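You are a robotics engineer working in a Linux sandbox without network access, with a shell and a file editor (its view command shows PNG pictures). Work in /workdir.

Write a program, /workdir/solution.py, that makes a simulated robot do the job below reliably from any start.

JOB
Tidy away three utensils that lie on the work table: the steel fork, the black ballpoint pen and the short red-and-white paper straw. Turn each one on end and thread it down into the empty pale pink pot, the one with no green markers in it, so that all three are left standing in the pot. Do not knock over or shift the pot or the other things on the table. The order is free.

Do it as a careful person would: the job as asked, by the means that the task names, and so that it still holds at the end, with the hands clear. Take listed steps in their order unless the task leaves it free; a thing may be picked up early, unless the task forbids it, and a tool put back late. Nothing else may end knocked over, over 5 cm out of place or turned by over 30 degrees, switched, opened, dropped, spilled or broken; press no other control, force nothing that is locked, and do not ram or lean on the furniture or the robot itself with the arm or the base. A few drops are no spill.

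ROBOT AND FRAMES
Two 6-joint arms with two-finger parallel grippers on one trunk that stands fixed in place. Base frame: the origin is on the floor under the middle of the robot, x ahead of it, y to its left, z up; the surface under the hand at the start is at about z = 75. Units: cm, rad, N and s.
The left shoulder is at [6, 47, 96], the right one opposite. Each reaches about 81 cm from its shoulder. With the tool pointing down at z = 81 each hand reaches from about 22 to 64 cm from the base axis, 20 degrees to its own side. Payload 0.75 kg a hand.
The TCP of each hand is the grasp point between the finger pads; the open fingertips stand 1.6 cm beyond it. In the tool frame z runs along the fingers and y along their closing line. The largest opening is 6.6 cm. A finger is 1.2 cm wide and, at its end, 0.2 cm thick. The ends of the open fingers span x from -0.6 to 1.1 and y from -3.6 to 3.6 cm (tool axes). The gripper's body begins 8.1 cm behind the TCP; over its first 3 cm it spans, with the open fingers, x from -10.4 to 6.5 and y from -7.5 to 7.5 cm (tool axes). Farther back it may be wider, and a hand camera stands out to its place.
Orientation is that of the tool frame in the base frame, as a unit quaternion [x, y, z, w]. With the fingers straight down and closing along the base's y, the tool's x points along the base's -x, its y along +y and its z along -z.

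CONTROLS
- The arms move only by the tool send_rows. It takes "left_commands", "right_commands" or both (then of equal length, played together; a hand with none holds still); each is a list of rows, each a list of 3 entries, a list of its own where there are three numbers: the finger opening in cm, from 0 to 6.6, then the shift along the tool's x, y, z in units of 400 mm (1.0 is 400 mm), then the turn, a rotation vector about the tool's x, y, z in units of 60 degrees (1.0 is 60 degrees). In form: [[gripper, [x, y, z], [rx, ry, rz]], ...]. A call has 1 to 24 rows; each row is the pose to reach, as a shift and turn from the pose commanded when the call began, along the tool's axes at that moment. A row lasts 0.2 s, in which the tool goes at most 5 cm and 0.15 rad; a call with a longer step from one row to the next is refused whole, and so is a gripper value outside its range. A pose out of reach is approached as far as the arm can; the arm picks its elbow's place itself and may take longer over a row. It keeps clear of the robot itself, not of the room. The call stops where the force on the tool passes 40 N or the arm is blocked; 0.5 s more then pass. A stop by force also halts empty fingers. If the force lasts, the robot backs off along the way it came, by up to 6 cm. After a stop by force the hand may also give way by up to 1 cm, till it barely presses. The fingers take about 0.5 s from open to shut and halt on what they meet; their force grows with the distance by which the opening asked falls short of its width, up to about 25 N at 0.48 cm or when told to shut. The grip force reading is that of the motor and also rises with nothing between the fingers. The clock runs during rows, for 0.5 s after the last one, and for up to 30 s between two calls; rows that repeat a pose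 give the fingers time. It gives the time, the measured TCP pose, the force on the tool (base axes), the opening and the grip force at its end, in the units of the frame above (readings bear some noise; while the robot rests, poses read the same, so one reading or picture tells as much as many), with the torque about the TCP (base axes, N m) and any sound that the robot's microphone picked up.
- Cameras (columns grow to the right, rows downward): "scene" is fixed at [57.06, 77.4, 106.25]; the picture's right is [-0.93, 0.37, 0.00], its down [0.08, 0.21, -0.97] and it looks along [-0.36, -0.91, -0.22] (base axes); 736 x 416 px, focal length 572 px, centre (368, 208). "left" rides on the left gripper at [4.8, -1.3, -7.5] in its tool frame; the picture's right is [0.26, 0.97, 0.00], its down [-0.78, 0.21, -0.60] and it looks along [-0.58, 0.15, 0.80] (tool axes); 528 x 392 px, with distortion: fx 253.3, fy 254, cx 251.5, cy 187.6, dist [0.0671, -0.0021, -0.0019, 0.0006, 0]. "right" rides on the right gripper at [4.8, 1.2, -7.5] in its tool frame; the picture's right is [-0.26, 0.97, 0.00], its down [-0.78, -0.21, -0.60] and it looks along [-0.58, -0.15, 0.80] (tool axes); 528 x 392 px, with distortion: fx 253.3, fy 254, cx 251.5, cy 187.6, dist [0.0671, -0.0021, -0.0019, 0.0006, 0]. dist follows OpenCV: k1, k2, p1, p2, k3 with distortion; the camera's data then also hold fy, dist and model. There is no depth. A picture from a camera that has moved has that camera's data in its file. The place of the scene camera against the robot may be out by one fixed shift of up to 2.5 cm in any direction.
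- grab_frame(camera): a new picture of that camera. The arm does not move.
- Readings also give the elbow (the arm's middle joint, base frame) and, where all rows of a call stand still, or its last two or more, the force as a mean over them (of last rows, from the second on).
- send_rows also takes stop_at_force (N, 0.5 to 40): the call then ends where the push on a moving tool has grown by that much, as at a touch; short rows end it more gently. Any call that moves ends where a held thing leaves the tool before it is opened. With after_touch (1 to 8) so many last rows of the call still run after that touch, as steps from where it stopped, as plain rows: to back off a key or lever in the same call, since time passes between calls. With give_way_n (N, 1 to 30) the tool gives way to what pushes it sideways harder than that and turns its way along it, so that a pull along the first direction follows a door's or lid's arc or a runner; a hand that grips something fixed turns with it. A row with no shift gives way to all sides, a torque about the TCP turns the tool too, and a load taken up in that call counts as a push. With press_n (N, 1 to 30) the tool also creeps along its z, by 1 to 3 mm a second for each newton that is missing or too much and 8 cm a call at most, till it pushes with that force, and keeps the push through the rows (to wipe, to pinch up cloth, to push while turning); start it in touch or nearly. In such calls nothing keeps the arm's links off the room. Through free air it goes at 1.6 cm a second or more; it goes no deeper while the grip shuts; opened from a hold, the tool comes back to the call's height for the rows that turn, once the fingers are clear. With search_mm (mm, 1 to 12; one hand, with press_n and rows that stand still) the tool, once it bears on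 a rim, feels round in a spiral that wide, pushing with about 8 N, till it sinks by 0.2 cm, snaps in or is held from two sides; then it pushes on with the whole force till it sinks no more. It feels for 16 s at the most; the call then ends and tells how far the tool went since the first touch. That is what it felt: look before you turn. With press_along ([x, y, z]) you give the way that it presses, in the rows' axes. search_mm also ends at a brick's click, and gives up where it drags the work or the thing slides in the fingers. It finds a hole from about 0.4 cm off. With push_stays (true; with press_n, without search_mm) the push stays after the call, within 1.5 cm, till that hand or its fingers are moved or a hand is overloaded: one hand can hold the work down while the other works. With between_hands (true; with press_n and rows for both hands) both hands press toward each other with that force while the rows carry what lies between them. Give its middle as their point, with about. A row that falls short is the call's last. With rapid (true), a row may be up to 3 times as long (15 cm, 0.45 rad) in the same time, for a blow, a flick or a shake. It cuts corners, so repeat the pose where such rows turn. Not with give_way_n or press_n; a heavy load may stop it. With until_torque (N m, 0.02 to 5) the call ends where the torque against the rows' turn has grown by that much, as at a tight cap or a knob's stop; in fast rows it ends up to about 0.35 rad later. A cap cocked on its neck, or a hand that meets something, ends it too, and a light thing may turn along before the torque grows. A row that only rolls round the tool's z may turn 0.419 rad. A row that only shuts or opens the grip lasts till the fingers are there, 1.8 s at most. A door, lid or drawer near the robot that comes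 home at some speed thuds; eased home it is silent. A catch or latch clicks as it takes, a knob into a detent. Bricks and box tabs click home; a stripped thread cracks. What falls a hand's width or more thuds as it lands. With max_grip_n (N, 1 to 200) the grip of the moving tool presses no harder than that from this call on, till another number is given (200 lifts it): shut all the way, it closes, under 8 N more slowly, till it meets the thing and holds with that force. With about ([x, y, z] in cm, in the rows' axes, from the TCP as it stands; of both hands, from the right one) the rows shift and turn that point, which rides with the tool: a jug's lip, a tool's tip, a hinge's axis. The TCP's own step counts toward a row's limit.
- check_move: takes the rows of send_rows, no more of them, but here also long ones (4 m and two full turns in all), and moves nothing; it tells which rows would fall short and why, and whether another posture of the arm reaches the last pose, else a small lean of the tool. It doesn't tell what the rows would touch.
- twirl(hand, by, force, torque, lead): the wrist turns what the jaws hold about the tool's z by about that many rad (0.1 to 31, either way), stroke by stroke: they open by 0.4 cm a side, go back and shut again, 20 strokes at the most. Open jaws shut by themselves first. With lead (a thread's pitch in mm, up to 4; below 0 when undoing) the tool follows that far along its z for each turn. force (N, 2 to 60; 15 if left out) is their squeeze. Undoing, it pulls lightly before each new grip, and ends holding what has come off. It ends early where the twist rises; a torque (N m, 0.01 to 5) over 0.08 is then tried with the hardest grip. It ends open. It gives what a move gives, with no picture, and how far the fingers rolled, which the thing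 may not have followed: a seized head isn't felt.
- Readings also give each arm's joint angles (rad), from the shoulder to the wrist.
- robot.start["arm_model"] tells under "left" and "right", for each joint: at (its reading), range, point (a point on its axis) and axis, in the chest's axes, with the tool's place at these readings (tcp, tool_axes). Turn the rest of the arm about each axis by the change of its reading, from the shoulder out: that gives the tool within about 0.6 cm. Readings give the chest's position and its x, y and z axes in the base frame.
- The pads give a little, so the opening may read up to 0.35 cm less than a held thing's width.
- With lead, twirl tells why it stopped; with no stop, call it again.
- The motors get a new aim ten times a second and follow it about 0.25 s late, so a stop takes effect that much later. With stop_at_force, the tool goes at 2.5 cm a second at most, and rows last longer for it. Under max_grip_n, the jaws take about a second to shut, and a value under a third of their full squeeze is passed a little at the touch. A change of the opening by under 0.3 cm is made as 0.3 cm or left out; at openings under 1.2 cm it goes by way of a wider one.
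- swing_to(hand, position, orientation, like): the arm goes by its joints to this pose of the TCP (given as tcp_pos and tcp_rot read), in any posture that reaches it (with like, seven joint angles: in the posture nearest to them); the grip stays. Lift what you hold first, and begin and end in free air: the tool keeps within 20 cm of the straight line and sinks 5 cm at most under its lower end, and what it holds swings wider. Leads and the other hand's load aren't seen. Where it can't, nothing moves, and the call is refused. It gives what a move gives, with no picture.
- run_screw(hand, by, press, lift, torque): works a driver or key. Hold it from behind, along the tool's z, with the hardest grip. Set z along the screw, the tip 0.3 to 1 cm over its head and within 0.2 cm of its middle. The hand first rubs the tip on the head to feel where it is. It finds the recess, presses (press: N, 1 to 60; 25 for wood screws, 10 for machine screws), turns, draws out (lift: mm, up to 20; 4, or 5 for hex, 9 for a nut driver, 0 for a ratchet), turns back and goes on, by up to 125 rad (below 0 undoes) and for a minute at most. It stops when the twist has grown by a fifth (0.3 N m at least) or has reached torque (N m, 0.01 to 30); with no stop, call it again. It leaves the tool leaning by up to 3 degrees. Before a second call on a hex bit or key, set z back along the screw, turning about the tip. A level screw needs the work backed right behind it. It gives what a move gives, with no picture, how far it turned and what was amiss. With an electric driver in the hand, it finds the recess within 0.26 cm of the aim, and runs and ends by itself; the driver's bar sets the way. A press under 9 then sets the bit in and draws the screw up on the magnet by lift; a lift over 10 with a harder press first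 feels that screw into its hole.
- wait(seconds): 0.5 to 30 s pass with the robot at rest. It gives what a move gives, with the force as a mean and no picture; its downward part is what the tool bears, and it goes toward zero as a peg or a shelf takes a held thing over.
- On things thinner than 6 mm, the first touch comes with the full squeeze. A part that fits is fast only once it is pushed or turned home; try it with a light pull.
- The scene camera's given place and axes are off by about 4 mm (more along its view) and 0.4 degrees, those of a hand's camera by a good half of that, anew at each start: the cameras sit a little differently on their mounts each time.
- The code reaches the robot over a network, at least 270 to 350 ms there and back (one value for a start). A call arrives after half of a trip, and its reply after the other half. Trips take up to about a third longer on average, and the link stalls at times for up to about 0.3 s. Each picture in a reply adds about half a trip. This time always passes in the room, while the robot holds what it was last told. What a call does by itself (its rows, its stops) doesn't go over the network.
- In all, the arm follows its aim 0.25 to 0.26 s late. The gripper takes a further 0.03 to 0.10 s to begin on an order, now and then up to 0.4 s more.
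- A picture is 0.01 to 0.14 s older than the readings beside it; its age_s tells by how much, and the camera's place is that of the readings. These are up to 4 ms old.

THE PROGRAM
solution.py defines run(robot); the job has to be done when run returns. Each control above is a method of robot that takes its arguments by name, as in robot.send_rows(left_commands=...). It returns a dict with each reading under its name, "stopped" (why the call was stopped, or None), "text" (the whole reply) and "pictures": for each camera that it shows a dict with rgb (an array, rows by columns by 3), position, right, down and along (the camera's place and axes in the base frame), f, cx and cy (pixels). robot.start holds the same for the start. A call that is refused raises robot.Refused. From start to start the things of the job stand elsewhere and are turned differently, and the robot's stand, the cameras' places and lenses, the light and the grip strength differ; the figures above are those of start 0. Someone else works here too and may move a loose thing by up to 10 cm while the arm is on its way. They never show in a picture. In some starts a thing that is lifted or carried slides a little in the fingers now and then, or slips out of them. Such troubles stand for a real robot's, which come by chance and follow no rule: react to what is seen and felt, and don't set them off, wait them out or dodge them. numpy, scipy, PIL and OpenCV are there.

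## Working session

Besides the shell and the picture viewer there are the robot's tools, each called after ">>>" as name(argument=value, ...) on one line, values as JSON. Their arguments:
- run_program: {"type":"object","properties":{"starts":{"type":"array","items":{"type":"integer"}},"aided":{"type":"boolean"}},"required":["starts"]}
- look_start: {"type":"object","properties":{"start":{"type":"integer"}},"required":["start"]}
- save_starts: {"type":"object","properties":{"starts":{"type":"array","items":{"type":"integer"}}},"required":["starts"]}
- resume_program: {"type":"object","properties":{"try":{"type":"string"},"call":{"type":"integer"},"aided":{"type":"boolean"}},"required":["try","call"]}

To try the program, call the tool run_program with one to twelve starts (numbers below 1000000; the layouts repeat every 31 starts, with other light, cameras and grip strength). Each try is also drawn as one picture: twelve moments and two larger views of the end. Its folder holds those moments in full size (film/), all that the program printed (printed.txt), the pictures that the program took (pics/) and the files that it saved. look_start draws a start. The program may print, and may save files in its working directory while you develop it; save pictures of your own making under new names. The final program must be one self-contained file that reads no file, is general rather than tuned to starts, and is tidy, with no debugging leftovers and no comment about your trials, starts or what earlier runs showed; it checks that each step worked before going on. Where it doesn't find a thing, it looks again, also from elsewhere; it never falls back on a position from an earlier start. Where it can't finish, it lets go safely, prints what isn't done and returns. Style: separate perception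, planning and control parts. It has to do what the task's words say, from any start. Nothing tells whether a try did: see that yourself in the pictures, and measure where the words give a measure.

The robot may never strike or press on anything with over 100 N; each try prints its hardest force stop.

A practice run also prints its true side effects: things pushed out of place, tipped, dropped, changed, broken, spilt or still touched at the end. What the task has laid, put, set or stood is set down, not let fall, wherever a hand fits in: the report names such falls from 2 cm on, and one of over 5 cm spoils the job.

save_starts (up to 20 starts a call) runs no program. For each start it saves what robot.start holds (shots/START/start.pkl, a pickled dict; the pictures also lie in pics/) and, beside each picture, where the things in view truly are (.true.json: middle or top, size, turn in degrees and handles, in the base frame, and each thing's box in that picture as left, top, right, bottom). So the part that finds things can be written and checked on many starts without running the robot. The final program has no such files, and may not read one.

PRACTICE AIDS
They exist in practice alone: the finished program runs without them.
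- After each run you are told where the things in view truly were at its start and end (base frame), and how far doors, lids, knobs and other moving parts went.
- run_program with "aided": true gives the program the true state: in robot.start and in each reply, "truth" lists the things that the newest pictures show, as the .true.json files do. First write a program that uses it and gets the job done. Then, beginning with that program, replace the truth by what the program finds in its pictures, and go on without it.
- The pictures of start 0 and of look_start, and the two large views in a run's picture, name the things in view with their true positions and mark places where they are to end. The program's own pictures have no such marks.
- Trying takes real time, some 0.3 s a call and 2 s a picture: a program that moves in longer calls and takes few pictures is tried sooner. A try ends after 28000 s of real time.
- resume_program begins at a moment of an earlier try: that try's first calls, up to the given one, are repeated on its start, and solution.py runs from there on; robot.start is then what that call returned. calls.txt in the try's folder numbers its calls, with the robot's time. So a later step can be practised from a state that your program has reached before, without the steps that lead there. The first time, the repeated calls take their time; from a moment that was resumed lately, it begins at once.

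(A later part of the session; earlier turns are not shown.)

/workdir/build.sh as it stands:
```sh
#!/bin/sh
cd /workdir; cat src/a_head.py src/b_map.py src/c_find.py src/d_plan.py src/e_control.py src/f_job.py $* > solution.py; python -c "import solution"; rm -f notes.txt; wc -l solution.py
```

```bash
cd /workdir && cat src/d_plan.py
```

```text
# ============================================================================
# Planning
# ============================================================================

def box_points(xs, ys, zs, spacing=1.5):
    return np.array(list(itertools.product(
        *(np.linspace(low, high, math.ceil((high - low) / spacing) + 1) for low, high in (xs, ys, zs)))))


BODY = np.vstack([box_points((-3.0, 3.0), (-7.5, 7.5), (-10.5, -7.5)),        # rail
                  box_points((3.5, 6.5), (-2.8, 2.8), (-10.5, -7.2)),         # camera
                  box_points((-10.4, -4.4), (-2.8, 2.8), (-14.0, -8.1), 3),   # block opposite
                  box_points((-3.5, 3.5), (-3.5, 3.5), (-23.0, -13.0), 3.5)])  # wrist
SKEWS = np.radians([0, -10, 10, -20, 20, -30, 30, -40, 40])


@functools.lru_cache(maxsize=None)
def finger_points(gap):
    """Points on both fingers and between them, in the tool frame."""
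    hulls = finger_hulls(gap)
    edges = np.vstack([np.linspace(hulls[0][:4], hulls[0][4:], 7).reshape(-1, 3), hulls[2], hulls[4]])
    return np.vstack([edges * [1, share, 1] for share in (1, 0.4, -0.4, -1)])


def shortfall(value, wanted):
    return max(0.0, 1 - value / wanted) ** 2


@dataclass
class Scene:
    """What is known of the table."""
    pot: np.ndarray = None                          # middle of the rim
    lying: dict = field(default_factory=dict)       # rods by kind
    standing: dict = field(default_factory=dict)
    clutter: np.ndarray = None                      # over TableMap.AREA: where there is no bare table
    elbow_room: np.ndarray = None                   # and the distance to what may be tall

    def set_clutter(self, covered, tall):
        """Take in the clutter masks, without the utensils, the pot and its shadow."""
        x, y = TableMap.AREA.mesh()
        tall = tall & (np.hypot(x - self.pot[0], y - self.pot[1]) > 13)
        for rod in self.lying.values():
            tall &= rod.distance(np.dstack([x, y, np.full_like(x, SURFACE_Z)])) > 2.5
        self.clutter = covered
        self.elbow_room = cv2.distanceTransform(np.uint8(~tall), cv2.DIST_L2, 5) * TableMap.AREA.cell

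    def clearance(self, points, ignore=None):
        """Least distance from points to the robot's stand, the pot and the utensils."""
        nearest = np.hypot(np.maximum(points[:, 0] - PLINTH_FRONT_X, 0),
                           np.maximum(points[:, 2] - PLINTH_TOP_Z, 0))
        for x, y, radius in COLUMNS:
            nearest = np.minimum(nearest, np.hypot(points[:, 0] - x, points[:, 1] - y) - radius)
        if self.pot is not None:
            radius = np.hypot(*(points - self.pot)[:, :2].T)
            across = np.maximum(np.maximum(radius - POT_RADIUS, POT_BORE - radius), 0)
            nearest = np.minimum(nearest, np.hypot(across, np.maximum(points[:, 2] - POT_RIM_Z, 0)))
        for rod in [*self.lying.values(), *self.standing.values()]:
            if rod.kind != ignore:
                nearest = np.minimum(nearest, rod.distance(points) - rod.kind.radius)
        return nearest.min()

    def hides(self, rod, eye):
        """Whether other things cover much of a lying rod's place, seen from a point."""
        return np.mean([self.clearance(np.linspace(point, eye, 40), rod.kind) < 0.8 for point in rod.points()]) > 0.3

    def hand_clearance(self, pose, gap, ignore=None):
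        body = pose.apply(BODY)
        if np.any(self.covered(body) & (body[:, 2] < CLUTTER_Z + 0.6)):
            return 0.0
        return min(self.clearance(np.vstack([body, pose.apply(finger_points(gap))]), ignore),
                   body[:, 2].min() - TABLE_Z)

    def covered(self, points):
        if self.clutter is None:
            return np.zeros(len(points), bool)
        return TableMap.AREA.lookup(self.clutter, points)

    def room(self, points):
        """Least distance from points to whatever may be tall."""
        if self.elbow_room is None:
            return math.inf
        return np.hypot(TableMap.AREA.lookup(self.elbow_room, points), np.maximum(points[:, 2] - TALL_Z, 0)).min()

    def crowding(self, pose):
        """The cost of having the hand's body low over other things, or close to tall ones."""
        body = pose.apply(BODY)
        overhang = np.mean(self.covered(body) * np.clip((TABLE_Z + 18 - body[:, 2]) / 12, 0, 1))
        return 6 * overhang + 20 * shortfall(self.room(body), 5.0)

    def move_pot(self, centre):
        """Put the pot, with what stands in it, where it is seen."""
        self.standing = {kind: rod.shifted(centre - self.pot) for kind, rod in self.standing.items()}
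        self.pot = centre

    def summit(self):
        """Height of the pot with what stands in it."""
        return max([POT_RIM_Z] + [rod.head[2] for rod in self.standing.values()])


@dataclass
class Move:
    """A pose for one hand, the utensil's place in that hand, and how awkward it is."""
    side: str
    pose: Pose
    cargo: Rod
    cost: float


class Planner:
    EMPTY_FLOOR = TABLE_Z + 18      # lowest point of an empty hand on its way
    LADEN_FLOOR = TABLE_Z + 11      # and of a hand with its utensil
    FOOT_GAP = 0.9                  # between foot and pot floor when the fingers open
    SHIFT_COST = 7.0                # of laying a utensil somewhere else first

    def __init__(self, table, scene):
        self.table, self.scene = table, scene

    def slack(self, side, *poses):
        arm = self.table.arms[side]
        return min(arm.slack(self.table.readings(side, pose)) for pose in poses)

    def outward(self, side, point):
        return azimuth(point - self.table.arms[side].shoulder)

    def within_reach(self, side, pose):
        """The pose, drawn toward the shoulder if it lies too far out."""
        arm = self.table.arms[side]
        for _ in range(30):
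            if arm.stretch(pose) > 1.5:
                break
            pose = pose.shifted(-heading(self.outward(side, pose.p - arm.hand * pose.R[:, 2])))
        return pose

    # ---- grasps ----

    def grasp(self, side, rod, lean, skew=0.0, hold=None, backward=False):
        """Fingertips on the surface astride a lying rod, leaning toward its foot.

        With a skew the fingers stand askew to the rod and turn it as they close.
        """
        kind = rod.kind
        hold = hold or kind.hold
        along = azimuth(rod.footward)
        spot = rod.foot - hold * heading(along) - kind.rise(0) * UP
        axes = tool_axes(along + skew + math.pi * backward, lean)
        pose = Pose(spot - axes @ lowest_tip(axes), axes)
        foot = spot + hold * heading(along + skew) + kind.rise(0) * UP
        cargo = Rod(kind, foot, foot + kind.length * unit(spot + kind.rise(hold) * UP - foot))
        cost = self._stance_cost(side, pose, kind)
        if skew:                                    # the swinging rod may brush something, or shove the pot
            pot = np.r_[self.scene.pot[:2], rod.foot[2]]
            shove = max(0, min(rod.distance(pot), POT_RADIUS + 2) - cargo.distance(pot))
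            cost += 1.5 + kind.stiffness * ((skew / rad(15)) ** 2 + 4 * shove)
        return Move(side, pose, cargo.carried_by(pose.inverse()), cost)

    def lift(self, pose, cargo):
        """Poses that raise a grasped rod, drawing it out from under the plinth first."""
        rod = cargo.carried_by(pose)
        under = PLINTH_FRONT_X + 1.5 - min(rod.foot[0], rod.head[0])
        if under <= 0:
            return [pose.shifted(3 * UP)]
        out = under * heading(0)
        return [pose.shifted(0.4 * UP), pose.shifted(out + 0.4 * UP), pose.shifted(out + 3 * UP)]

    def _stance_cost(self, side, pose, kind):
        slack = self.slack(side, pose, pose.shifted(4 * UP))
        clearance = self.scene.hand_clearance(pose, kind.opening, ignore=kind) if slack > 0.01 else 0
        if clearance < 0.6:
            return math.inf
        return 14 * shortfall(clearance, 3.5) + 4 * shortfall(slack, 0.3) + self.scene.crowding(pose)

    def pick(self, rod, sides=SIDES):
        """The grasp that is best together with the insertion it leads to; its cost is that of both."""
        rods = [rod, rod.reversed()] if rod.kind.reversible else [rod]
        options = []
        for side, way, lean, skew in itertools.product(sides, rods, range(40, 4, -5), SKEWS):
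            grasp = self.grasp(side, way, rad(lean), skew)
            grasp.cost += ((lean - 35) / 20) ** 2
            options.append((grasp, lean))
        best, onward = None, {}
        for grasp, lean in sorted(options, key=lambda option: option[0].cost):
            if grasp.cost >= (best.cost if best else math.inf):
                break
            if (grasp.side, lean) not in onward:
                onward[grasp.side, lean] = self.insertion(grasp.side, grasp.cargo)
            if onward[grasp.side, lean]:
                grasp.cost += onward[grasp.side, lean].cost
                best = grasp if not best or grasp.cost < best.cost else best
        return best

    def fetch(self, rod):
        """The grasp to make, with a set-down pose if the rod has to be laid elsewhere first; or None."""
        grasp = self.pick(rod)
        if grasp is None or grasp.cost > self.SHIFT_COST + 4:
            shift = self.shift(rod)
            if shift and (grasp is None or shift[0].cost < grasp.cost):
                return shift
        return grasp and (grasp, None)

    def shift(self, rod):
        """A grasp and a set-down that bring the rod to a better place, or None."""
        kind = rod.kind
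        holds = (0.5, 0.3, 0.7) if kind.reversible else (kind.hold / kind.length, 0.42, 0.3)
        grasps = []
        for side, lean, skew, hold, backward in itertools.product(
                SIDES, (-30, -20, -10, 0, 5, 10, 20, 30, 40), SKEWS, holds, (False, True)):
            grasps.append(self.grasp(side, rod, rad(lean), skew, hold * kind.length, backward))
            grasps[-1].cost += ((lean - 10) / 40) ** 2 + 4 * abs(hold - holds[0])
        grasps.sort(key=lambda grasp: grasp.cost)
        usual = {side: self.insertion(side, self.grasp(side, rod, rad(35)).cargo) for side in SIDES}
        usual = {side: move.cost for side, move in usual.items() if move}
        best = None
        for side in SIDES:
            grasp = next(grasp for grasp in grasps if grasp.side == side)
            if not usual or grasp.cost == math.inf:
                continue
            for cost, place in self._free_places(rod):
                cost += grasp.cost + self.SHIFT_COST
                if best and cost + min(usual.values()) >= best[0].cost:
                    break
                turn = rot_z(azimuth(place.footward) - azimuth(grasp.cargo.carried_by(grasp.pose).footward))
                axes = turn @ grasp.pose.R
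                pose = Pose(place.foot - axes @ grasp.cargo.foot, axes)
                cost += self._stance_cost(side, pose, kind)
                if cost < math.inf:
                    cost += min(self.grasp(other, place, rad(35)).cost + usual[other] for other in usual)
                if cost < (best[0].cost if best else math.inf):
                    best = Move(side, grasp.pose, grasp.cargo, cost), pose
        return best

    def _free_places(self, rod):
        """Places on the bare table between the arms for a rod, as (cost, rod), the nearest first."""
        kind, places = rod.kind, []
        for dx, dy, turn in itertools.product(range(-24, 25, 4), range(-36, 37, 4), range(-180, 180, 30)):
            place = Rod.lying(kind, rod.middle + (dx, dy, 0), azimuth(-rod.footward) + rad(turn))
            places.append((math.hypot(dx, dy) / 12 + abs(turn) / 120, place))
        for cost, place in sorted(places, key=lambda entry: entry[0]):
            points = place.points()
            if (np.abs(points[:, 1]).max() < COLUMNS[1][1] and not self.scene.covered(points).any()
                    and self.scene.clearance(points, ignore=kind) > 4 and self.scene.room(points) > 8):
                yield cost, place

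    # ---- insertions ----

    def insertion(self, side, cargo):
        """The best pose with the utensil threaded into the pot, or None.

        The fingers lean toward the pot from its side; the utensil's head leans away from them.
        """
        scene, kind = self.scene, cargo.kind
        down = cargo.footward
        crook = math.atan2(-down[0], down[2])
        depth = POT_RIM_Z - POT_FLOOR_Z
        best = None
        for turn, tilt in itertools.product(np.radians(sorted(range(-180, 180, 15), key=abs)),
                                            np.radians([16, 10, 22, 28])):
            lean = crook - tilt
            if not 0 <= lean <= rad(60):
                continue
            axes = tool_axes(turn + math.pi, -lean)
            slant = axes @ down
            centred = scene.pot + slant * (depth - self.FOOT_GAP) / -slant[2] * [0.5, 0.5, 1]
            middle = Pose(centred - axes @ cargo.foot, axes)
            base_cost = (((tilt - rad(16)) / rad(10)) ** 2 + (max(0, lean - rad(42)) / rad(10)) ** 2
                         + (turn / rad(70)) ** 2)
            if best and base_cost >= best.cost:
                continue
            outside = self.hover(middle, cargo), self.standoff(side, middle, cargo)
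            slack = self.slack(side, middle, *outside)
            if slack < 0.03 or min(scene.hand_clearance(pose, 1.0, kind) for pose in outside) < 2:
                continue
            base_cost += 4 * shortfall(slack, 0.3)
            for ahead, aside in itertools.product((0, -0.6, 0.6), (0, -0.7, 0.7, -1.4, 1.4)):
                pose = middle.shifted(ahead * heading(turn) + aside * heading(turn + math.pi / 2))
                rod = cargo.carried_by(pose)
                inside = np.linspace(rod.foot, rod.foot - slant * depth / -slant[2], 10)
                to_wall = POT_BORE - kind.radius - np.hypot(*(inside - scene.pot)[:, :2].T).max()
                to_others = min([other.distance(rod.points(20)[2:]).min() - other.kind.radius - kind.radius
                                 for other in scene.standing.values()], default=9.0)
                cost = base_cost + 8 * shortfall(to_wall, 1.8) + 3 * shortfall(to_others, 1.0)
                if to_wall < 0.3 or (best and cost >= best.cost):
                    continue
                clearance = scene.hand_clearance(pose, kind.release, ignore=kind)
                cost += 10 * shortfall(clearance, 1.6) + scene.crowding(pose)
                if clearance > 0.1 and (not best or cost < best.cost):
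                    best = Move(side, pose, cargo, cost)
        return best

    def hover(self, pose, cargo, height=None):
        """The pose drawn back along the utensil until its foot is at that height, or over everything."""
        rod = cargo.carried_by(pose)
        height = height or self.scene.summit() + 1.8
        return pose.shifted(rod.footward * (height - rod.foot[2]) / rod.footward[2])

    def standoff(self, side, pose, cargo, target=None):
        """Near the pot, from where the camera sees its place, or another target, beside the utensil."""
        target = self.scene.pot if target is None else target
        axes = tool_axes(azimuth(pose.R[:, 2]) + math.pi, -rad(25))
        eye = self.table.mount(side).p
        sight = axes @ (np.array([1.6, math.copysign(3.5, eye[1]), 1.6]) - eye)
        height = self.scene.summit() + 2.5 + (axes @ (eye - cargo.foot))[2]
        return Pose(target + sight * (height - POT_RIM_Z) / sight[2] - axes @ eye, axes)

    # ---- looks and routes ----

    def look(self, side, point, facing, tilts=(15, 30, 45, 55), distances=(22, 26, 31)):
        """A pose from which the camera sees the point between the open fingertips, or None."""
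        mount = self.table.mount(side)
        sight = unit(FINGERTIP - mount.p)
        dip = math.atan2(-sight[0], sight[2])
        for swing, tilt, distance in itertools.product((0, -20, 20, -45, 45, -90, 90, 180), tilts, distances):
            axes = tool_axes(facing + rad(swing), rad(tilt) - dip)
            pose = Pose(point - axes @ (mount.p + distance * sight), axes)
            if (self.slack(side, pose) > 0.08 and self.lowest(pose) > TABLE_Z + 6
                    and self.scene.hand_clearance(pose, OPEN) > 3):
                return pose
        return None

    @staticmethod
    def outline(pose, cargo=None):
        parts = [BODY, finger_points(1.0), cargo.points()] if cargo else [BODY, finger_points(OPEN)]
        return pose.apply(np.vstack(parts))

    def lowest(self, pose, cargo=None):
        return self.outline(pose, cargo)[:, 2].min()

    def clear_above(self, side, pose, cargo=None):
        """The pose raised until hand and utensil are over the pot and all in it."""
        return self.within_reach(side, pose.shifted(max(0, self.scene.summit() + 2 - self.lowest(pose, cargo)) * UP))

    def route(self, side, begin, goal, cargo=None, floor=None):
        """Joint stops that lead up from one pose, across, and down to another."""
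        floor = floor or (self.LADEN_FLOOR if cargo else self.EMPTY_FLOOR)
        for extra in range(0, 19, 3):
            tops = [self.within_reach(side, pose.shifted(max(0, floor + extra - self.lowest(pose, cargo)) * UP))
                    for pose in (begin, goal)]
            ends = [self.table.readings(side, pose) for pose in tops]
            outlines = [self.outline(self.table.true_pose(side, q), cargo) for q in np.linspace(*ends, 25)]
            if all(points[:, 2].min() > floor - 1.5 and min(self.scene.clearance(points), self.scene.room(points)) > 1.8
                   for points in outlines):
                break
        rise = [begin.toward(tops[0], share) for share in (0.25, 0.5, 0.75, 1)]
        fall = [tops[1].toward(goal, share) for share in (0, 0.25, 0.5, 0.75, 1)]
        return [self.table.readings(side, pose) for pose in rise + fall]
```

```bash
cd /workdir && cat src/e_control.py
```

```text
# ============================================================================
# Control
# ============================================================================

class Setback(Exception):
    """A step did not work out; the job may try again."""


class Hand:
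    """Moves one arm to true poses, allowing for its reading errors and joint friction."""

    def __init__(self, robot, side, table):
        self.robot, self.side, self.table = robot, side, table
        self.arm = table.arms[side]
        self.opening = OPEN
        self.cargo = None           # the utensil it holds, in the tool frame
        self.source = None          # the pose at which it took that
        self.slipped = False        # whether that has left the fingers
        self.offset = np.zeros(3)   # true place as last seen, less that reckoned from the joints
        self._read(robot.start)
        self.aim = self.read_pose   # commanded pose, in the readings' terms

    def _read(self, reply):
        side = self.side
        self.q = np.array(reply[side + "_joint angles"])[Kinematics.JOINTS]
        self.gap = reply[side + "_finger_gap"]
        self.read_pose = Pose(np.array(reply[side + "_tcp_pos"]),
                              Rotation.from_quat(reply[side + "_tcp_rot"]).as_matrix())

    @property
    def pose(self):
        return self.table.true_pose(self.side, self.q).shifted(self.offset)

    def joints_for(self, pose):
        return self.table.readings(self.side, pose.shifted(-self.offset))

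    def picture(self, search=None):
        """A new view; with a search radius it is also tied into the table map."""
        view = self.table.view(self.robot.grab_frame(camera=self.side)["pictures"][self.side], self.side, self.gap)
        if search:
            self.table.add(view, search)
        self.offset = view.tool.p - self.table.true_pose(self.side, self.q).p
        return view

    def synchronise(self):
        """Swing to the pose that is read, which makes command and posture known. Needs free air."""
        self.aim = self.read_pose
        try:
            self._read(self.robot.swing_to(hand=self.side, position=self.aim.p.tolist(),
                                           orientation=Rotation.from_matrix(self.aim.R).as_quat().tolist(),
                                           like=np.insert(self.arm.joints(self.aim), 2, 0.0).tolist()))
        except self.robot.Refused:
            pass

    def _send(self, poses, **options):
        """Play commanded poses as rows."""
        for first in range(0, len(poses), 24):
            batch = poses[first:first + 24]
            rows = [[self.opening, (self.aim.local(pose.p) / 40).tolist(),
                     (rotvec(self.aim.R.T @ pose.R) / rad(60)).tolist()] for pose in batch]
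            try:
                reply = self.robot.send_rows(**{self.side + "_commands": rows}, **options)
            except self.robot.Refused as refusal:
                raise Setback(f"a move of the {self.side} arm was refused: {refusal}")
            self._read(reply)
            self.aim = self.read_pose if reply["stopped"] else batch[-1]
            if reply["stopped"]:
                self.slipped = self.slipped or "left the tool" in reply["stopped"]
                raise Setback(f"the {self.side} arm was stopped: {reply['stopped']}")

    def _lags(self, q):
        """How far the command is ahead of a joint that moves down, and up, its range."""
        elbow, wrist, tool = self.arm.links(q)
        out = heading(self.arm.sense * q[0])
        upper, hand = (elbow - self.arm.shoulder) @ out, (tool.p - wrist) @ out
        return (1e-3 * np.array([-2.3, -25 - 0.9 * upper - 0.3 * hand, -17, -2.1, -4.5, -3]),
                1e-3 * np.array([2.9, 4.5 - 0.3 * (upper + hand), 0.5 - 0.25 * hand, 4.3, 3.8, 3.9]))

    def _rows(self, path, step):
        """Commanded poses along a dense joint path, each joint led by its friction."""
        lead = self.arm.joints(self.aim) - self.q
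        poses, last, last_q = [], self.aim, self.q
        for k, (before, q) in enumerate(zip(path, path[1:]), 1):
            lead = np.clip(lead + 10 * (q - before), *self._lags(q))
            pose = self.arm.pose(np.clip(q + lead, self.arm.low, self.arm.high))
            distance, angle = last.apart(pose)
            share = max(distance / step, angle / min(0.06 * step, 0.15), np.abs(q - last_q).max() / 0.3)
            if share >= 0.85 or k == len(path) - 1:
                count = max(1, math.ceil(max(distance / 4.8, angle / 0.147, share / 1.3)))
                poses += [last.toward(pose, (n + 1) / count) for n in range(count)]
                last, last_q = pose, q
        return poses

    def follow(self, stops, step=3.5, rest=1):
        """Go through joint readings, straight in joint space between them."""
        if np.abs(self.arm.joints(self.read_pose) - self.q).max() > 1:
            raise Setback(f"the {self.side} wrist has turned over")
        path = [self.q]
        for stop in stops:
            count = max(1, math.ceil(np.abs(stop - path[-1]).max() / 0.005))
            path += list(np.linspace(path[-1], stop, count + 1)[1:])
        poses = self._rows(path, step)
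        self._send(poses + poses[-1:] * rest)

    def line(self, *goals, step=1.5):
        """Go straight from one true pose to the next."""
        stops, begin = [], self.pose
        for goal in goals:
            distance, angle = begin.apart(goal)
            count = max(1, math.ceil(max(distance / 1.0, angle / 0.05)))
            stops += [self.joints_for(begin.toward(goal, (k + 1) / count)) for k in range(count)]
            begin = goal
        if np.abs(np.diff([self.q] + stops, axis=0)).max() > 2:
            raise Setback(f"the {self.side} wrist cannot follow a straight line here")
        self.follow(stops, step)

    def trim(self, goal, point=FINGERTIP, tolerance=0.2, tries=2):
        """Work off what is left of a tool point's way to where a true pose puts it."""
        for _ in range(tries):
            if np.linalg.norm(self.pose.apply(point) - goal.apply(point)) < tolerance:
                break
            miss = self.joints_for(goal) - self.q
            command = self.arm.joints(self.aim)
            low, high = self._lags(self.q)
            slack = np.where(miss > 0, np.maximum(high - command + self.q, 0), np.minimum(low - command + self.q, 0))
            self.nudge(self.arm.pose(command + miss + 0.85 * slack * (np.abs(miss) > 0.0025)))

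    def nudge(self, aim, step=0.8):
        """Move the commanded pose itself."""
        distance, angle = self.aim.apart(aim)
        count = max(1, math.ceil(max(distance / step, angle / 0.1)))
        self._send([self.aim.toward(aim, (k + 1) / count) for k in range(count)] + [aim])

    def touch_down(self, goal, hover):
        """Rest the fingertips on the surface, or a hair over it; tells whether they got down to the goal."""
        tip = lowest_tip(goal.R)
        self._feel(goal, tip)
        surface = self.read_pose.apply(tip)[2]
        self._ease(tip, 0.1 * hover)
        if hover and self.read_pose.apply(tip)[2] > surface + 0.22:
            return self.touch_down(goal, hover=False)
        return (self.pose.apply(tip) - goal.apply(tip))[2] < 0.8

    def _feel(self, goal, tip, step=0.15):
        """Go down in small steps until the tip stays put for longer than friction alone explains."""
        self.line(goal.shifted(2 * UP), goal.shifted(0.6 * UP), step=0.6)
        stalls = 0
        while stalls < 3 and (self.pose.apply(tip) - goal.apply(tip))[2] > -0.8:
            before = self.read_pose.apply(tip)[2]
            self.nudge(self.aim.shifted(-step * UP))
            stalls = 0 if before - self.read_pose.apply(tip)[2] > 0.35 * step else stalls + 1

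    def _ease(self, tip, rise):
        """Stop pressing, by leaving the joints to their friction, and raise the tip with the wrist."""
        low, high = self._lags(self.q)
        inset = 0.15 * (high - low)
        lead = np.clip(self.arm.joints(self.aim) - self.q, low + inset, high - inset)
        heights = [self.arm.pose(self.q + change).apply(tip)[2] for change in 1e-3 * np.eye(7, 6, -1)]
        slopes = (np.array(heights[1:]) - heights[0]) / 1e-3 * [0, 0, 0, 1, 1, 0]
        turn = rise * slopes / max(slopes @ slopes, 25.0)
        lead = np.where(np.abs(turn) > 0.001, np.where(turn > 0, high, low), lead)
        self.nudge(self.arm.pose(self.q + turn + lead), step=3.0)

    def clasp(self, cargo, source):
        """Shut the fingers on a utensil; tells whether they hold it, and opens them again if not."""
        self.cargo, self.source, self.slipped = cargo, source, False
        self.grip(0, rows=6, max_grip_n=cargo.kind.squeeze)
        if not self.holds():
            self.release(cargo.kind.opening)
        return self.cargo is not None

    def release(self, opening=None):
        """Open the fingers; gives the place of what they held."""
        rod, self.cargo = self.cargo.carried_by(self.pose), None
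        self.grip(opening or rod.kind.release, rows=5)
        return rod

    def holds(self):
        """Whether the finger gap is that of its utensil."""
        return self.cargo.kind.gaps[0] < self.gap < self.cargo.kind.gaps[1]

    def grip(self, opening, rows=3, **options):
        self.opening = float(opening)
        self._send([self.aim] * rows, **options)
```

```bash
cd /workdir && cat src/f_job.py
```

```text
# ============================================================================
# The job
# ============================================================================

TROUBLES = (Setback, ArithmeticError, ValueError, cv2.error)     # a fit on a bad picture may break down


class Job:
    ORDER = (STRAW, PEN, FORK)      # the shortest first, while the fingers still have room at the rim
    TRIES = 5
    PARK = (28, 50, 106, 0, 0)      # x, y, z, facing and lean in degrees, for the left hand
    SURVEY = ((32, 42, 104, 0, -15), (32, 22, 104, 0, -20), (32, 3, 103, 0, -10), (44, 8, 101, -20, 5),
              (46, 22, 100, -90, -10), (42, 30, 102, -170, -30), (44, 24, 100, 80, -15))
    SURVEY_SHIFTS = ((0, 0), (5, 7), (-3, -5))

    def __init__(self, robot):
        arms = {side: Kinematics(robot.start, side) for side in SIDES}
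        self.table = TableMap(robot.start, arms)
        self.hands = {side: Hand(robot, side, self.table) for side in SIDES}
        self.scene = Scene()
        self.planner = Planner(self.table, self.scene)
        self.out = set(SIDES)       # hands that are not parked
        self.leads = {}             # by kind: places that are worth a close look
        self.doubted = {}           # by kind: a place that looked empty from between the fingers
        self.laid = {}              # by kind: where a hand has just set it down
        self.origins = {}           # by kind: where it was first taken up
        self.stowed = set()         # kinds that have been seen standing in the pot
        self.fallen_at_pot = set()  # kinds that left the fingers close to the pot
        self.first_views = []       # of the table as it was found
        self.sweeps = 0

    # ---- getting about ----

    @staticmethod
    def station(side, x, y, z, facing, lean):
        mirror = 1 if side == "left" else -1
        return Pose(np.array([x, mirror * y, z], float), tool_axes(mirror * rad(facing), rad(lean)))

    def park(self, side):
        if side in self.out:
            hand = self.hands[side]
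            hand.follow(self.planner.route(side, hand.pose, self.station(side, *self.PARK)))
            self.out.discard(side)

    def go(self, side, goal, floor=None):
        """Take one hand to a pose, with the other one parked."""
        for other in self.out - {side}:
            self.park(other)
        self.out.add(side)
        hand = self.hands[side]
        hand.follow(self.planner.route(side, hand.pose, goal, hand.cargo, floor), step=2.5 if hand.cargo else 3.5)

    # ---- looking ----

    def look_from(self, side, pose, search=0.9):
        self.hands[side].opening = OPEN
        self.go(side, pose)
        return self.hands[side].picture(search)

    def looks(self, point, side=None, facing=None, swings=(0, 70), **options):
        """Close views of a point, each from somewhere else; that hand and that direction first."""
        side = side or SIDES[int(point[1] < 0)]
        sides = sorted(SIDES, key=lambda other: other != side)
        for side, swing in itertools.product(sides, swings):
            angle = self.planner.outward(side, point) if facing is None else facing
            pose = self.planner.look(side, point, angle + rad(swing), **options)
            if pose is not None:
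                yield self.look_from(side, pose)

    def survey(self):
        """Look the whole table over, each time from other places, and note what may be where."""
        dx, dy = self.SURVEY_SHIFTS[self.sweeps % len(self.SURVEY_SHIFTS)]
        views = [self.look_from(side, self.station(side, x + dx, y + dy, *rest), 0.9 if self.sweeps else 5.0)
                 for side in SIDES for x, y, *rest in self.SURVEY]
        if not self.sweeps:
            self.table.rebuild()
            self.first_views = views
        self.sweeps += 1
        leads = {kind: [rod for _, rod in self.sight_lying(kind, views)[:4]]
                 for kind in self.ORDER if kind not in self.stowed}
        self.scene.lying = {kind: rods[0] for kind, rods in leads.items() if rods}
        centres = [self.scene.pot] * (self.scene.pot is not None) + [centre for _, centre in find_pot(views)]
        if not any(self.sight_pot(view, centre) for centre in centres
                   for view in itertools.islice(self.looks_into(centre), 2)):
            raise Setback("the empty pot was not found")
        self.scene.set_clutter(*find_clutter(views))
        self.leads = leads

    def sight_lying(self, kind, views, near=None):
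        """Sightings of a utensil at different places, the best first; after a mishap it may rest on any side."""
        upset = kind in self.origins and kind not in self.laid
        kinds = (FORK, *FALLEN_FORKS) if kind == FORK and upset else (kind,)
        sightings = [entry for way in kinds for entry in find_lying(way, views, near)]
        kept = []
        for fit, rod in sorted(sightings, key=lambda entry: -entry[0]):
            if (all(np.linalg.norm(rod.middle - other.middle) > 2.5 for _, other in kept)
                    and not self.is_look_alike(fit, rod, views)):
                kept.append((fit, rod))
        return kept

    def is_look_alike(self, fit, rod, views):
        """Whether a sighting is of what stands in the pot, or of what was there while the utensil lay elsewhere."""
        if rod.kind.on_edge and all(self.scene.hides(rod, view.camera.p) for view in views):
            return True
        origin = self.origins.get(rod.kind, rod)
        return origin.distance(rod.middle) > 3 and refine_lying(rod, self.first_views)[0] > 0.55 * fit

    def looks_into(self, centre, side=None, facing=None):
        """Views of a pot: one from straight above, the others aslant."""
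        yield from itertools.islice(self.looks(centre, side, facing, tilts=(0, 15, 30, 45)), 1)
        yield from self.looks(centre, side, facing, swings=(60, -60), tilts=(20, 35, 5), distances=(26, 31))

    def sight_pot(self, view, near):
        """Bring the pot's place up to date if the view shows it."""
        sightings = find_pot([view], near)
        if not sightings or sightings[0][0] < SURE:
            return False
        self.scene.move_pot(sightings[0][1])
        return True

    def inspect_pot(self, kind, wanted=PROVEN, side=None, facing=None):
        """Look into the pot from several sides and note who stands there: that utensil and those before it."""
        needed = {**dict.fromkeys(self.stowed, LIKELY), kind: wanted}
        sights = []
        for view in itertools.islice(self.looks_into(self.scene.pot, side, facing), 4):
            if self.sight_pot(view, self.scene.pot):
                sights.append((view, self.scene.pot))
            if len(sights) > 1:
                sightings = [find_standing(other, sights) for other in needed]
                seen = {rod.kind: rod for fit, rod in sightings if fit > needed[rod.kind]}
                self.scene.standing.update(seen)
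                self.stowed = set(seen)
                if len(seen) == len(needed):
                    break
        if len(sights) < 2:
            self.leads = {}
            raise Setback("the pot was not seen from two sides")
        return sights

    def search_pot(self, kind):
        """Look for a utensil that fell at the pot; gives a plan to fetch it if it lies across the rim."""
        fit, rod = find_bridging(kind, self.inspect_pot(kind))
        if fit < BACKED:
            self.fallen_at_pot.discard(kind)
            return None
        self.stowed.discard(kind)
        self.scene.standing.pop(kind, None)
        self.scene.lying[kind] = rod
        plan = self.planner.fetch(rod)
        if plan is None:
            raise Setback("it lies across the pot's rim, where no hand can take it")
        return plan

    def confirm(self, rod):
        """A plan to fetch the utensil that close looks show at or near a place; or None."""
        kind = rod.kind
        for _ in range(4):
            plan = self.planner.fetch(rod)
            side, facing = (plan[0].side, azimuth(-plan[0].pose.R[:, 0])) if plan else (None, None)
            spot = rod.middle - 0.15 * kind.length * heading(facing) if plan else rod.middle
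            view = next(self.looks(spot, side, facing), None)
            sightings = self.sight_lying(kind, [view], rod.middle) if view else []
            laid = self.laid.pop(kind, None)
            if not sightings:
                return None
            fit, seen = sightings[0]
            if np.linalg.norm(seen.middle - rod.middle) < 2.5 and (fit > SURE or laid):
                self.scene.lying[kind] = seen if fit > SURE else laid
                return self.planner.fetch(self.scene.lying[kind])
            rod = seen
        return None

    def locate(self, kind):
        """A plan to fetch the utensil from where it lies now; None if it turns out to stand in the pot."""
        if not self.leads.get(kind):
            self.survey()
        if kind in self.fallen_at_pot:
            plan = self.search_pot(kind)
            if plan or kind in self.stowed:
                return plan
        while self.leads[kind]:
            plan = self.confirm(self.leads[kind].pop(0))
            if plan:
                self.leads[kind] = [self.scene.lying[kind]]
                return plan
        self.scene.lying.pop(kind, None)
        self.inspect_pot(kind, LIKELY if kind in self.scene.standing else PROVEN)
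        if kind not in self.stowed:
            raise Setback("it was not found where a hand can take it")
        return None

    # ---- handling ----

    def take(self, grasp):
        hand, kind = self.hands[grasp.side], grasp.cargo.kind
        above = grasp.pose.shifted(2.2 * UP)
        hand.opening = kind.opening
        self.go(grasp.side, grasp.pose.shifted(4 * UP), floor=TABLE_Z + 6)
        hand.line(above, step=1.0)
        hand.trim(above)
        rod, doubted = self.scene.lying[kind], self.doubted.pop(kind, None)
        looked_twice = doubted is not None and np.linalg.norm(doubted.middle - rod.middle) < 1
        if rod.foot[2] < POT_RIM_Z and not looked_twice and presence(rod, hand.picture()) < SURE:
            self.doubted[kind] = rod
            raise Setback("it seems to have been moved")
        if not self.touch_down(hand, grasp.pose):
            raise Setback("the fingers came down on something")
        along = grasp.cargo.footward
        miss = grasp.pose.apply(FINGERTIP) - hand.pose.apply(FINGERTIP)
        self.origins.setdefault(kind, rod)
        if not hand.clasp(grasp.cargo.shifted(along * (miss @ grasp.pose.R @ along)), grasp.pose):
            raise Setback("the fingers missed it")
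        del self.scene.lying[kind]
        self.scene.standing.pop(kind, None)
        self.fallen_at_pot.discard(kind)
        hand.line(*self.planner.lift(hand.pose, hand.cargo), step=1.0)
        self.check_grip(hand)

    def touch_down(self, hand, pose):
        """Over cards the fingertips stay just clear, so as not to drag them."""
        tips = pose.apply([FINGERTIP + (0, y, 0) for y in (-2, 0, 2)])
        return hand.touch_down(pose, hover=self.scene.covered(tips).any())

    @staticmethod
    def check_grip(hand):
        if not hand.holds():
            raise Setback("it is no longer between the fingers")

    def lay(self, hand, pose):
        """Set the utensil down flat on the table."""
        self.go(hand.side, pose.shifted(3 * UP), floor=TABLE_Z + 6)
        hand.trim(pose.shifted(3 * UP))
        held = hand.holds()
        self.touch_down(hand, pose)
        rod = hand.release(hand.cargo.kind.opening).on_table()
        self.scene.lying[rod.kind], self.leads[rod.kind] = rod, [rod]
        if held:
            self.laid[rod.kind] = rod
        hand.line(hand.pose.shifted(4 * UP), step=1.0)

    def sight_from_standoff(self, hand):
        """Carry the utensil upright to the pot and look where that is now; tells whether it was seen."""
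        side, expected = hand.side, self.scene.pot
        move = self.planner.insertion(side, hand.cargo)
        for shift in ((0, 0, 0), (0, 7, 0), (0, -7, 0), (7, 0, 0), (-7, 0, 0)) if move else ():
            standoff = self.planner.standoff(side, move.pose, hand.cargo, expected + shift)
            if self.planner.slack(side, standoff) > 0:
                self.go(side, standoff)
                self.check_grip(hand)
                if self.sight_pot(hand.picture(), expected):
                    return True
        return False

    def aim(self, hand):
        """The pose that threads the utensil into the pot, planned after a look at it."""
        for _ in range(3):
            expected = self.scene.pot
            if not self.sight_from_standoff(hand):
                break
            move = self.planner.insertion(hand.side, hand.cargo)
            if move and np.linalg.norm(self.scene.pot - expected) < 2:
                return move.pose
        raise Setback("no way into the pot was found")

    def thread(self, hand):
        """Thread the utensil down into the pot, let go, and see that it stands."""
        pose = self.aim(hand)
        mouth = self.planner.hover(pose, hand.cargo, POT_RIM_Z + 1.0)
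        hand.line(self.planner.hover(pose, hand.cargo).shifted(1.0 * UP), mouth)
        hand.trim(mouth, hand.cargo.foot, 0.3)
        self.check_grip(hand)
        hand.line(pose, step=1.0)
        rod = hand.release()
        self.scene.standing[rod.kind] = rod
        self.leads[rod.kind] = []
        hand.line(hand.pose.shifted(-6 * pose.R[:, 2] + 2 * UP))
        self.inspect_pot(rod.kind, BACKED, hand.side, azimuth(-pose.R[:, 0]))
        if rod.kind not in self.stowed:
            raise Setback("it is not seen standing in the pot")

    def stow(self, kind):
        """Put a utensil into the pot, or lay it where it is easier to take."""
        plan = self.locate(kind)
        if plan:
            grasp, set_down = plan
            self.take(grasp)
            if set_down:
                self.lay(self.hands[grasp.side], set_down)
            else:
                self.thread(self.hands[grasp.side])

    def recover(self, hand, let_go):
        """Back away upward, and lay down what is still held where it came from."""
        if hand.cargo and (hand.slipped or let_go):
            rod = hand.release()
            self.leads[rod.kind] = [rod.on_table()]
            if np.hypot(*(rod.middle - self.scene.pot)[:2]) < 15:
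                self.fallen_at_pot.add(rod.kind)
        free = self.planner.clear_above(hand.side, hand.pose, hand.cargo)
        hand.nudge(hand.aim.shifted(free.p - hand.pose.p), step=1.5)
        hand.synchronise()
        if hand.cargo:
            self.lay(hand, hand.source)

    def attempt(self, what, action, *arguments):
        """An action's result; or None after a setback, with the hands free and empty again."""
        try:
            return action(*arguments)
        except TROUBLES as trouble:
            print(f"{what}: {trouble}")
        for side in sorted(self.out):
            for last in (False, False, True):
                try:
                    self.recover(self.hands[side], let_go=last)
                    break
                except TROUBLES as trouble:
                    print(f"backing off: {trouble}")
        return None

    def park_both(self):
        for hand in sorted(self.hands.values(), key=lambda hand: -abs(hand.pose.p[1])):
            self.park(hand.side)
        return True

    def run(self):
        for hand in self.hands.values():
            hand.synchronise()
        self.attempt("parking", self.park_both)
        for kind, _ in itertools.product(self.ORDER * 2, range(self.TRIES)):
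            if kind not in self.stowed:
                self.attempt(kind.name, self.stow, kind)
        for _ in range(2):
            if self.attempt("parking", self.park_both):
                break
        missing = [kind.name for kind in self.ORDER if kind not in self.stowed]
        print(f"Not seen standing in the pot: {', '.join(missing)}." if missing else "All three stand in the pot.")


def run(robot):
    Job(robot).run()
```

```bash
cd /workdir && mkdir -p keep/v4 && cp src/*.py keep/v4/ && ./build.sh && grep -n "truth\|open(\|imwrite\|np.save\|pickle\|notes" solution.py; python -m pyflakes solution.py 2>&1 | head; tail -5 solution.py; md5sum solution.py; python -c "print([(s, s%31) for s in range(310,320)])"
```

```text
1766 solution.py
python3.13: No module named pyflakes
        print(f"Not seen standing in the pot: {', '.join(missing)}." if missing else "All three stand in the pot.")


def run(robot):
    Job(robot).run()
323bff4e7cea3718a3ed7a02a43469ba  solution.py
[(310, 0), (311, 1), (312, 2), (313, 3), (314, 4), (315, 5), (316, 6), (317, 7), (318, 8), (319, 9)]
```

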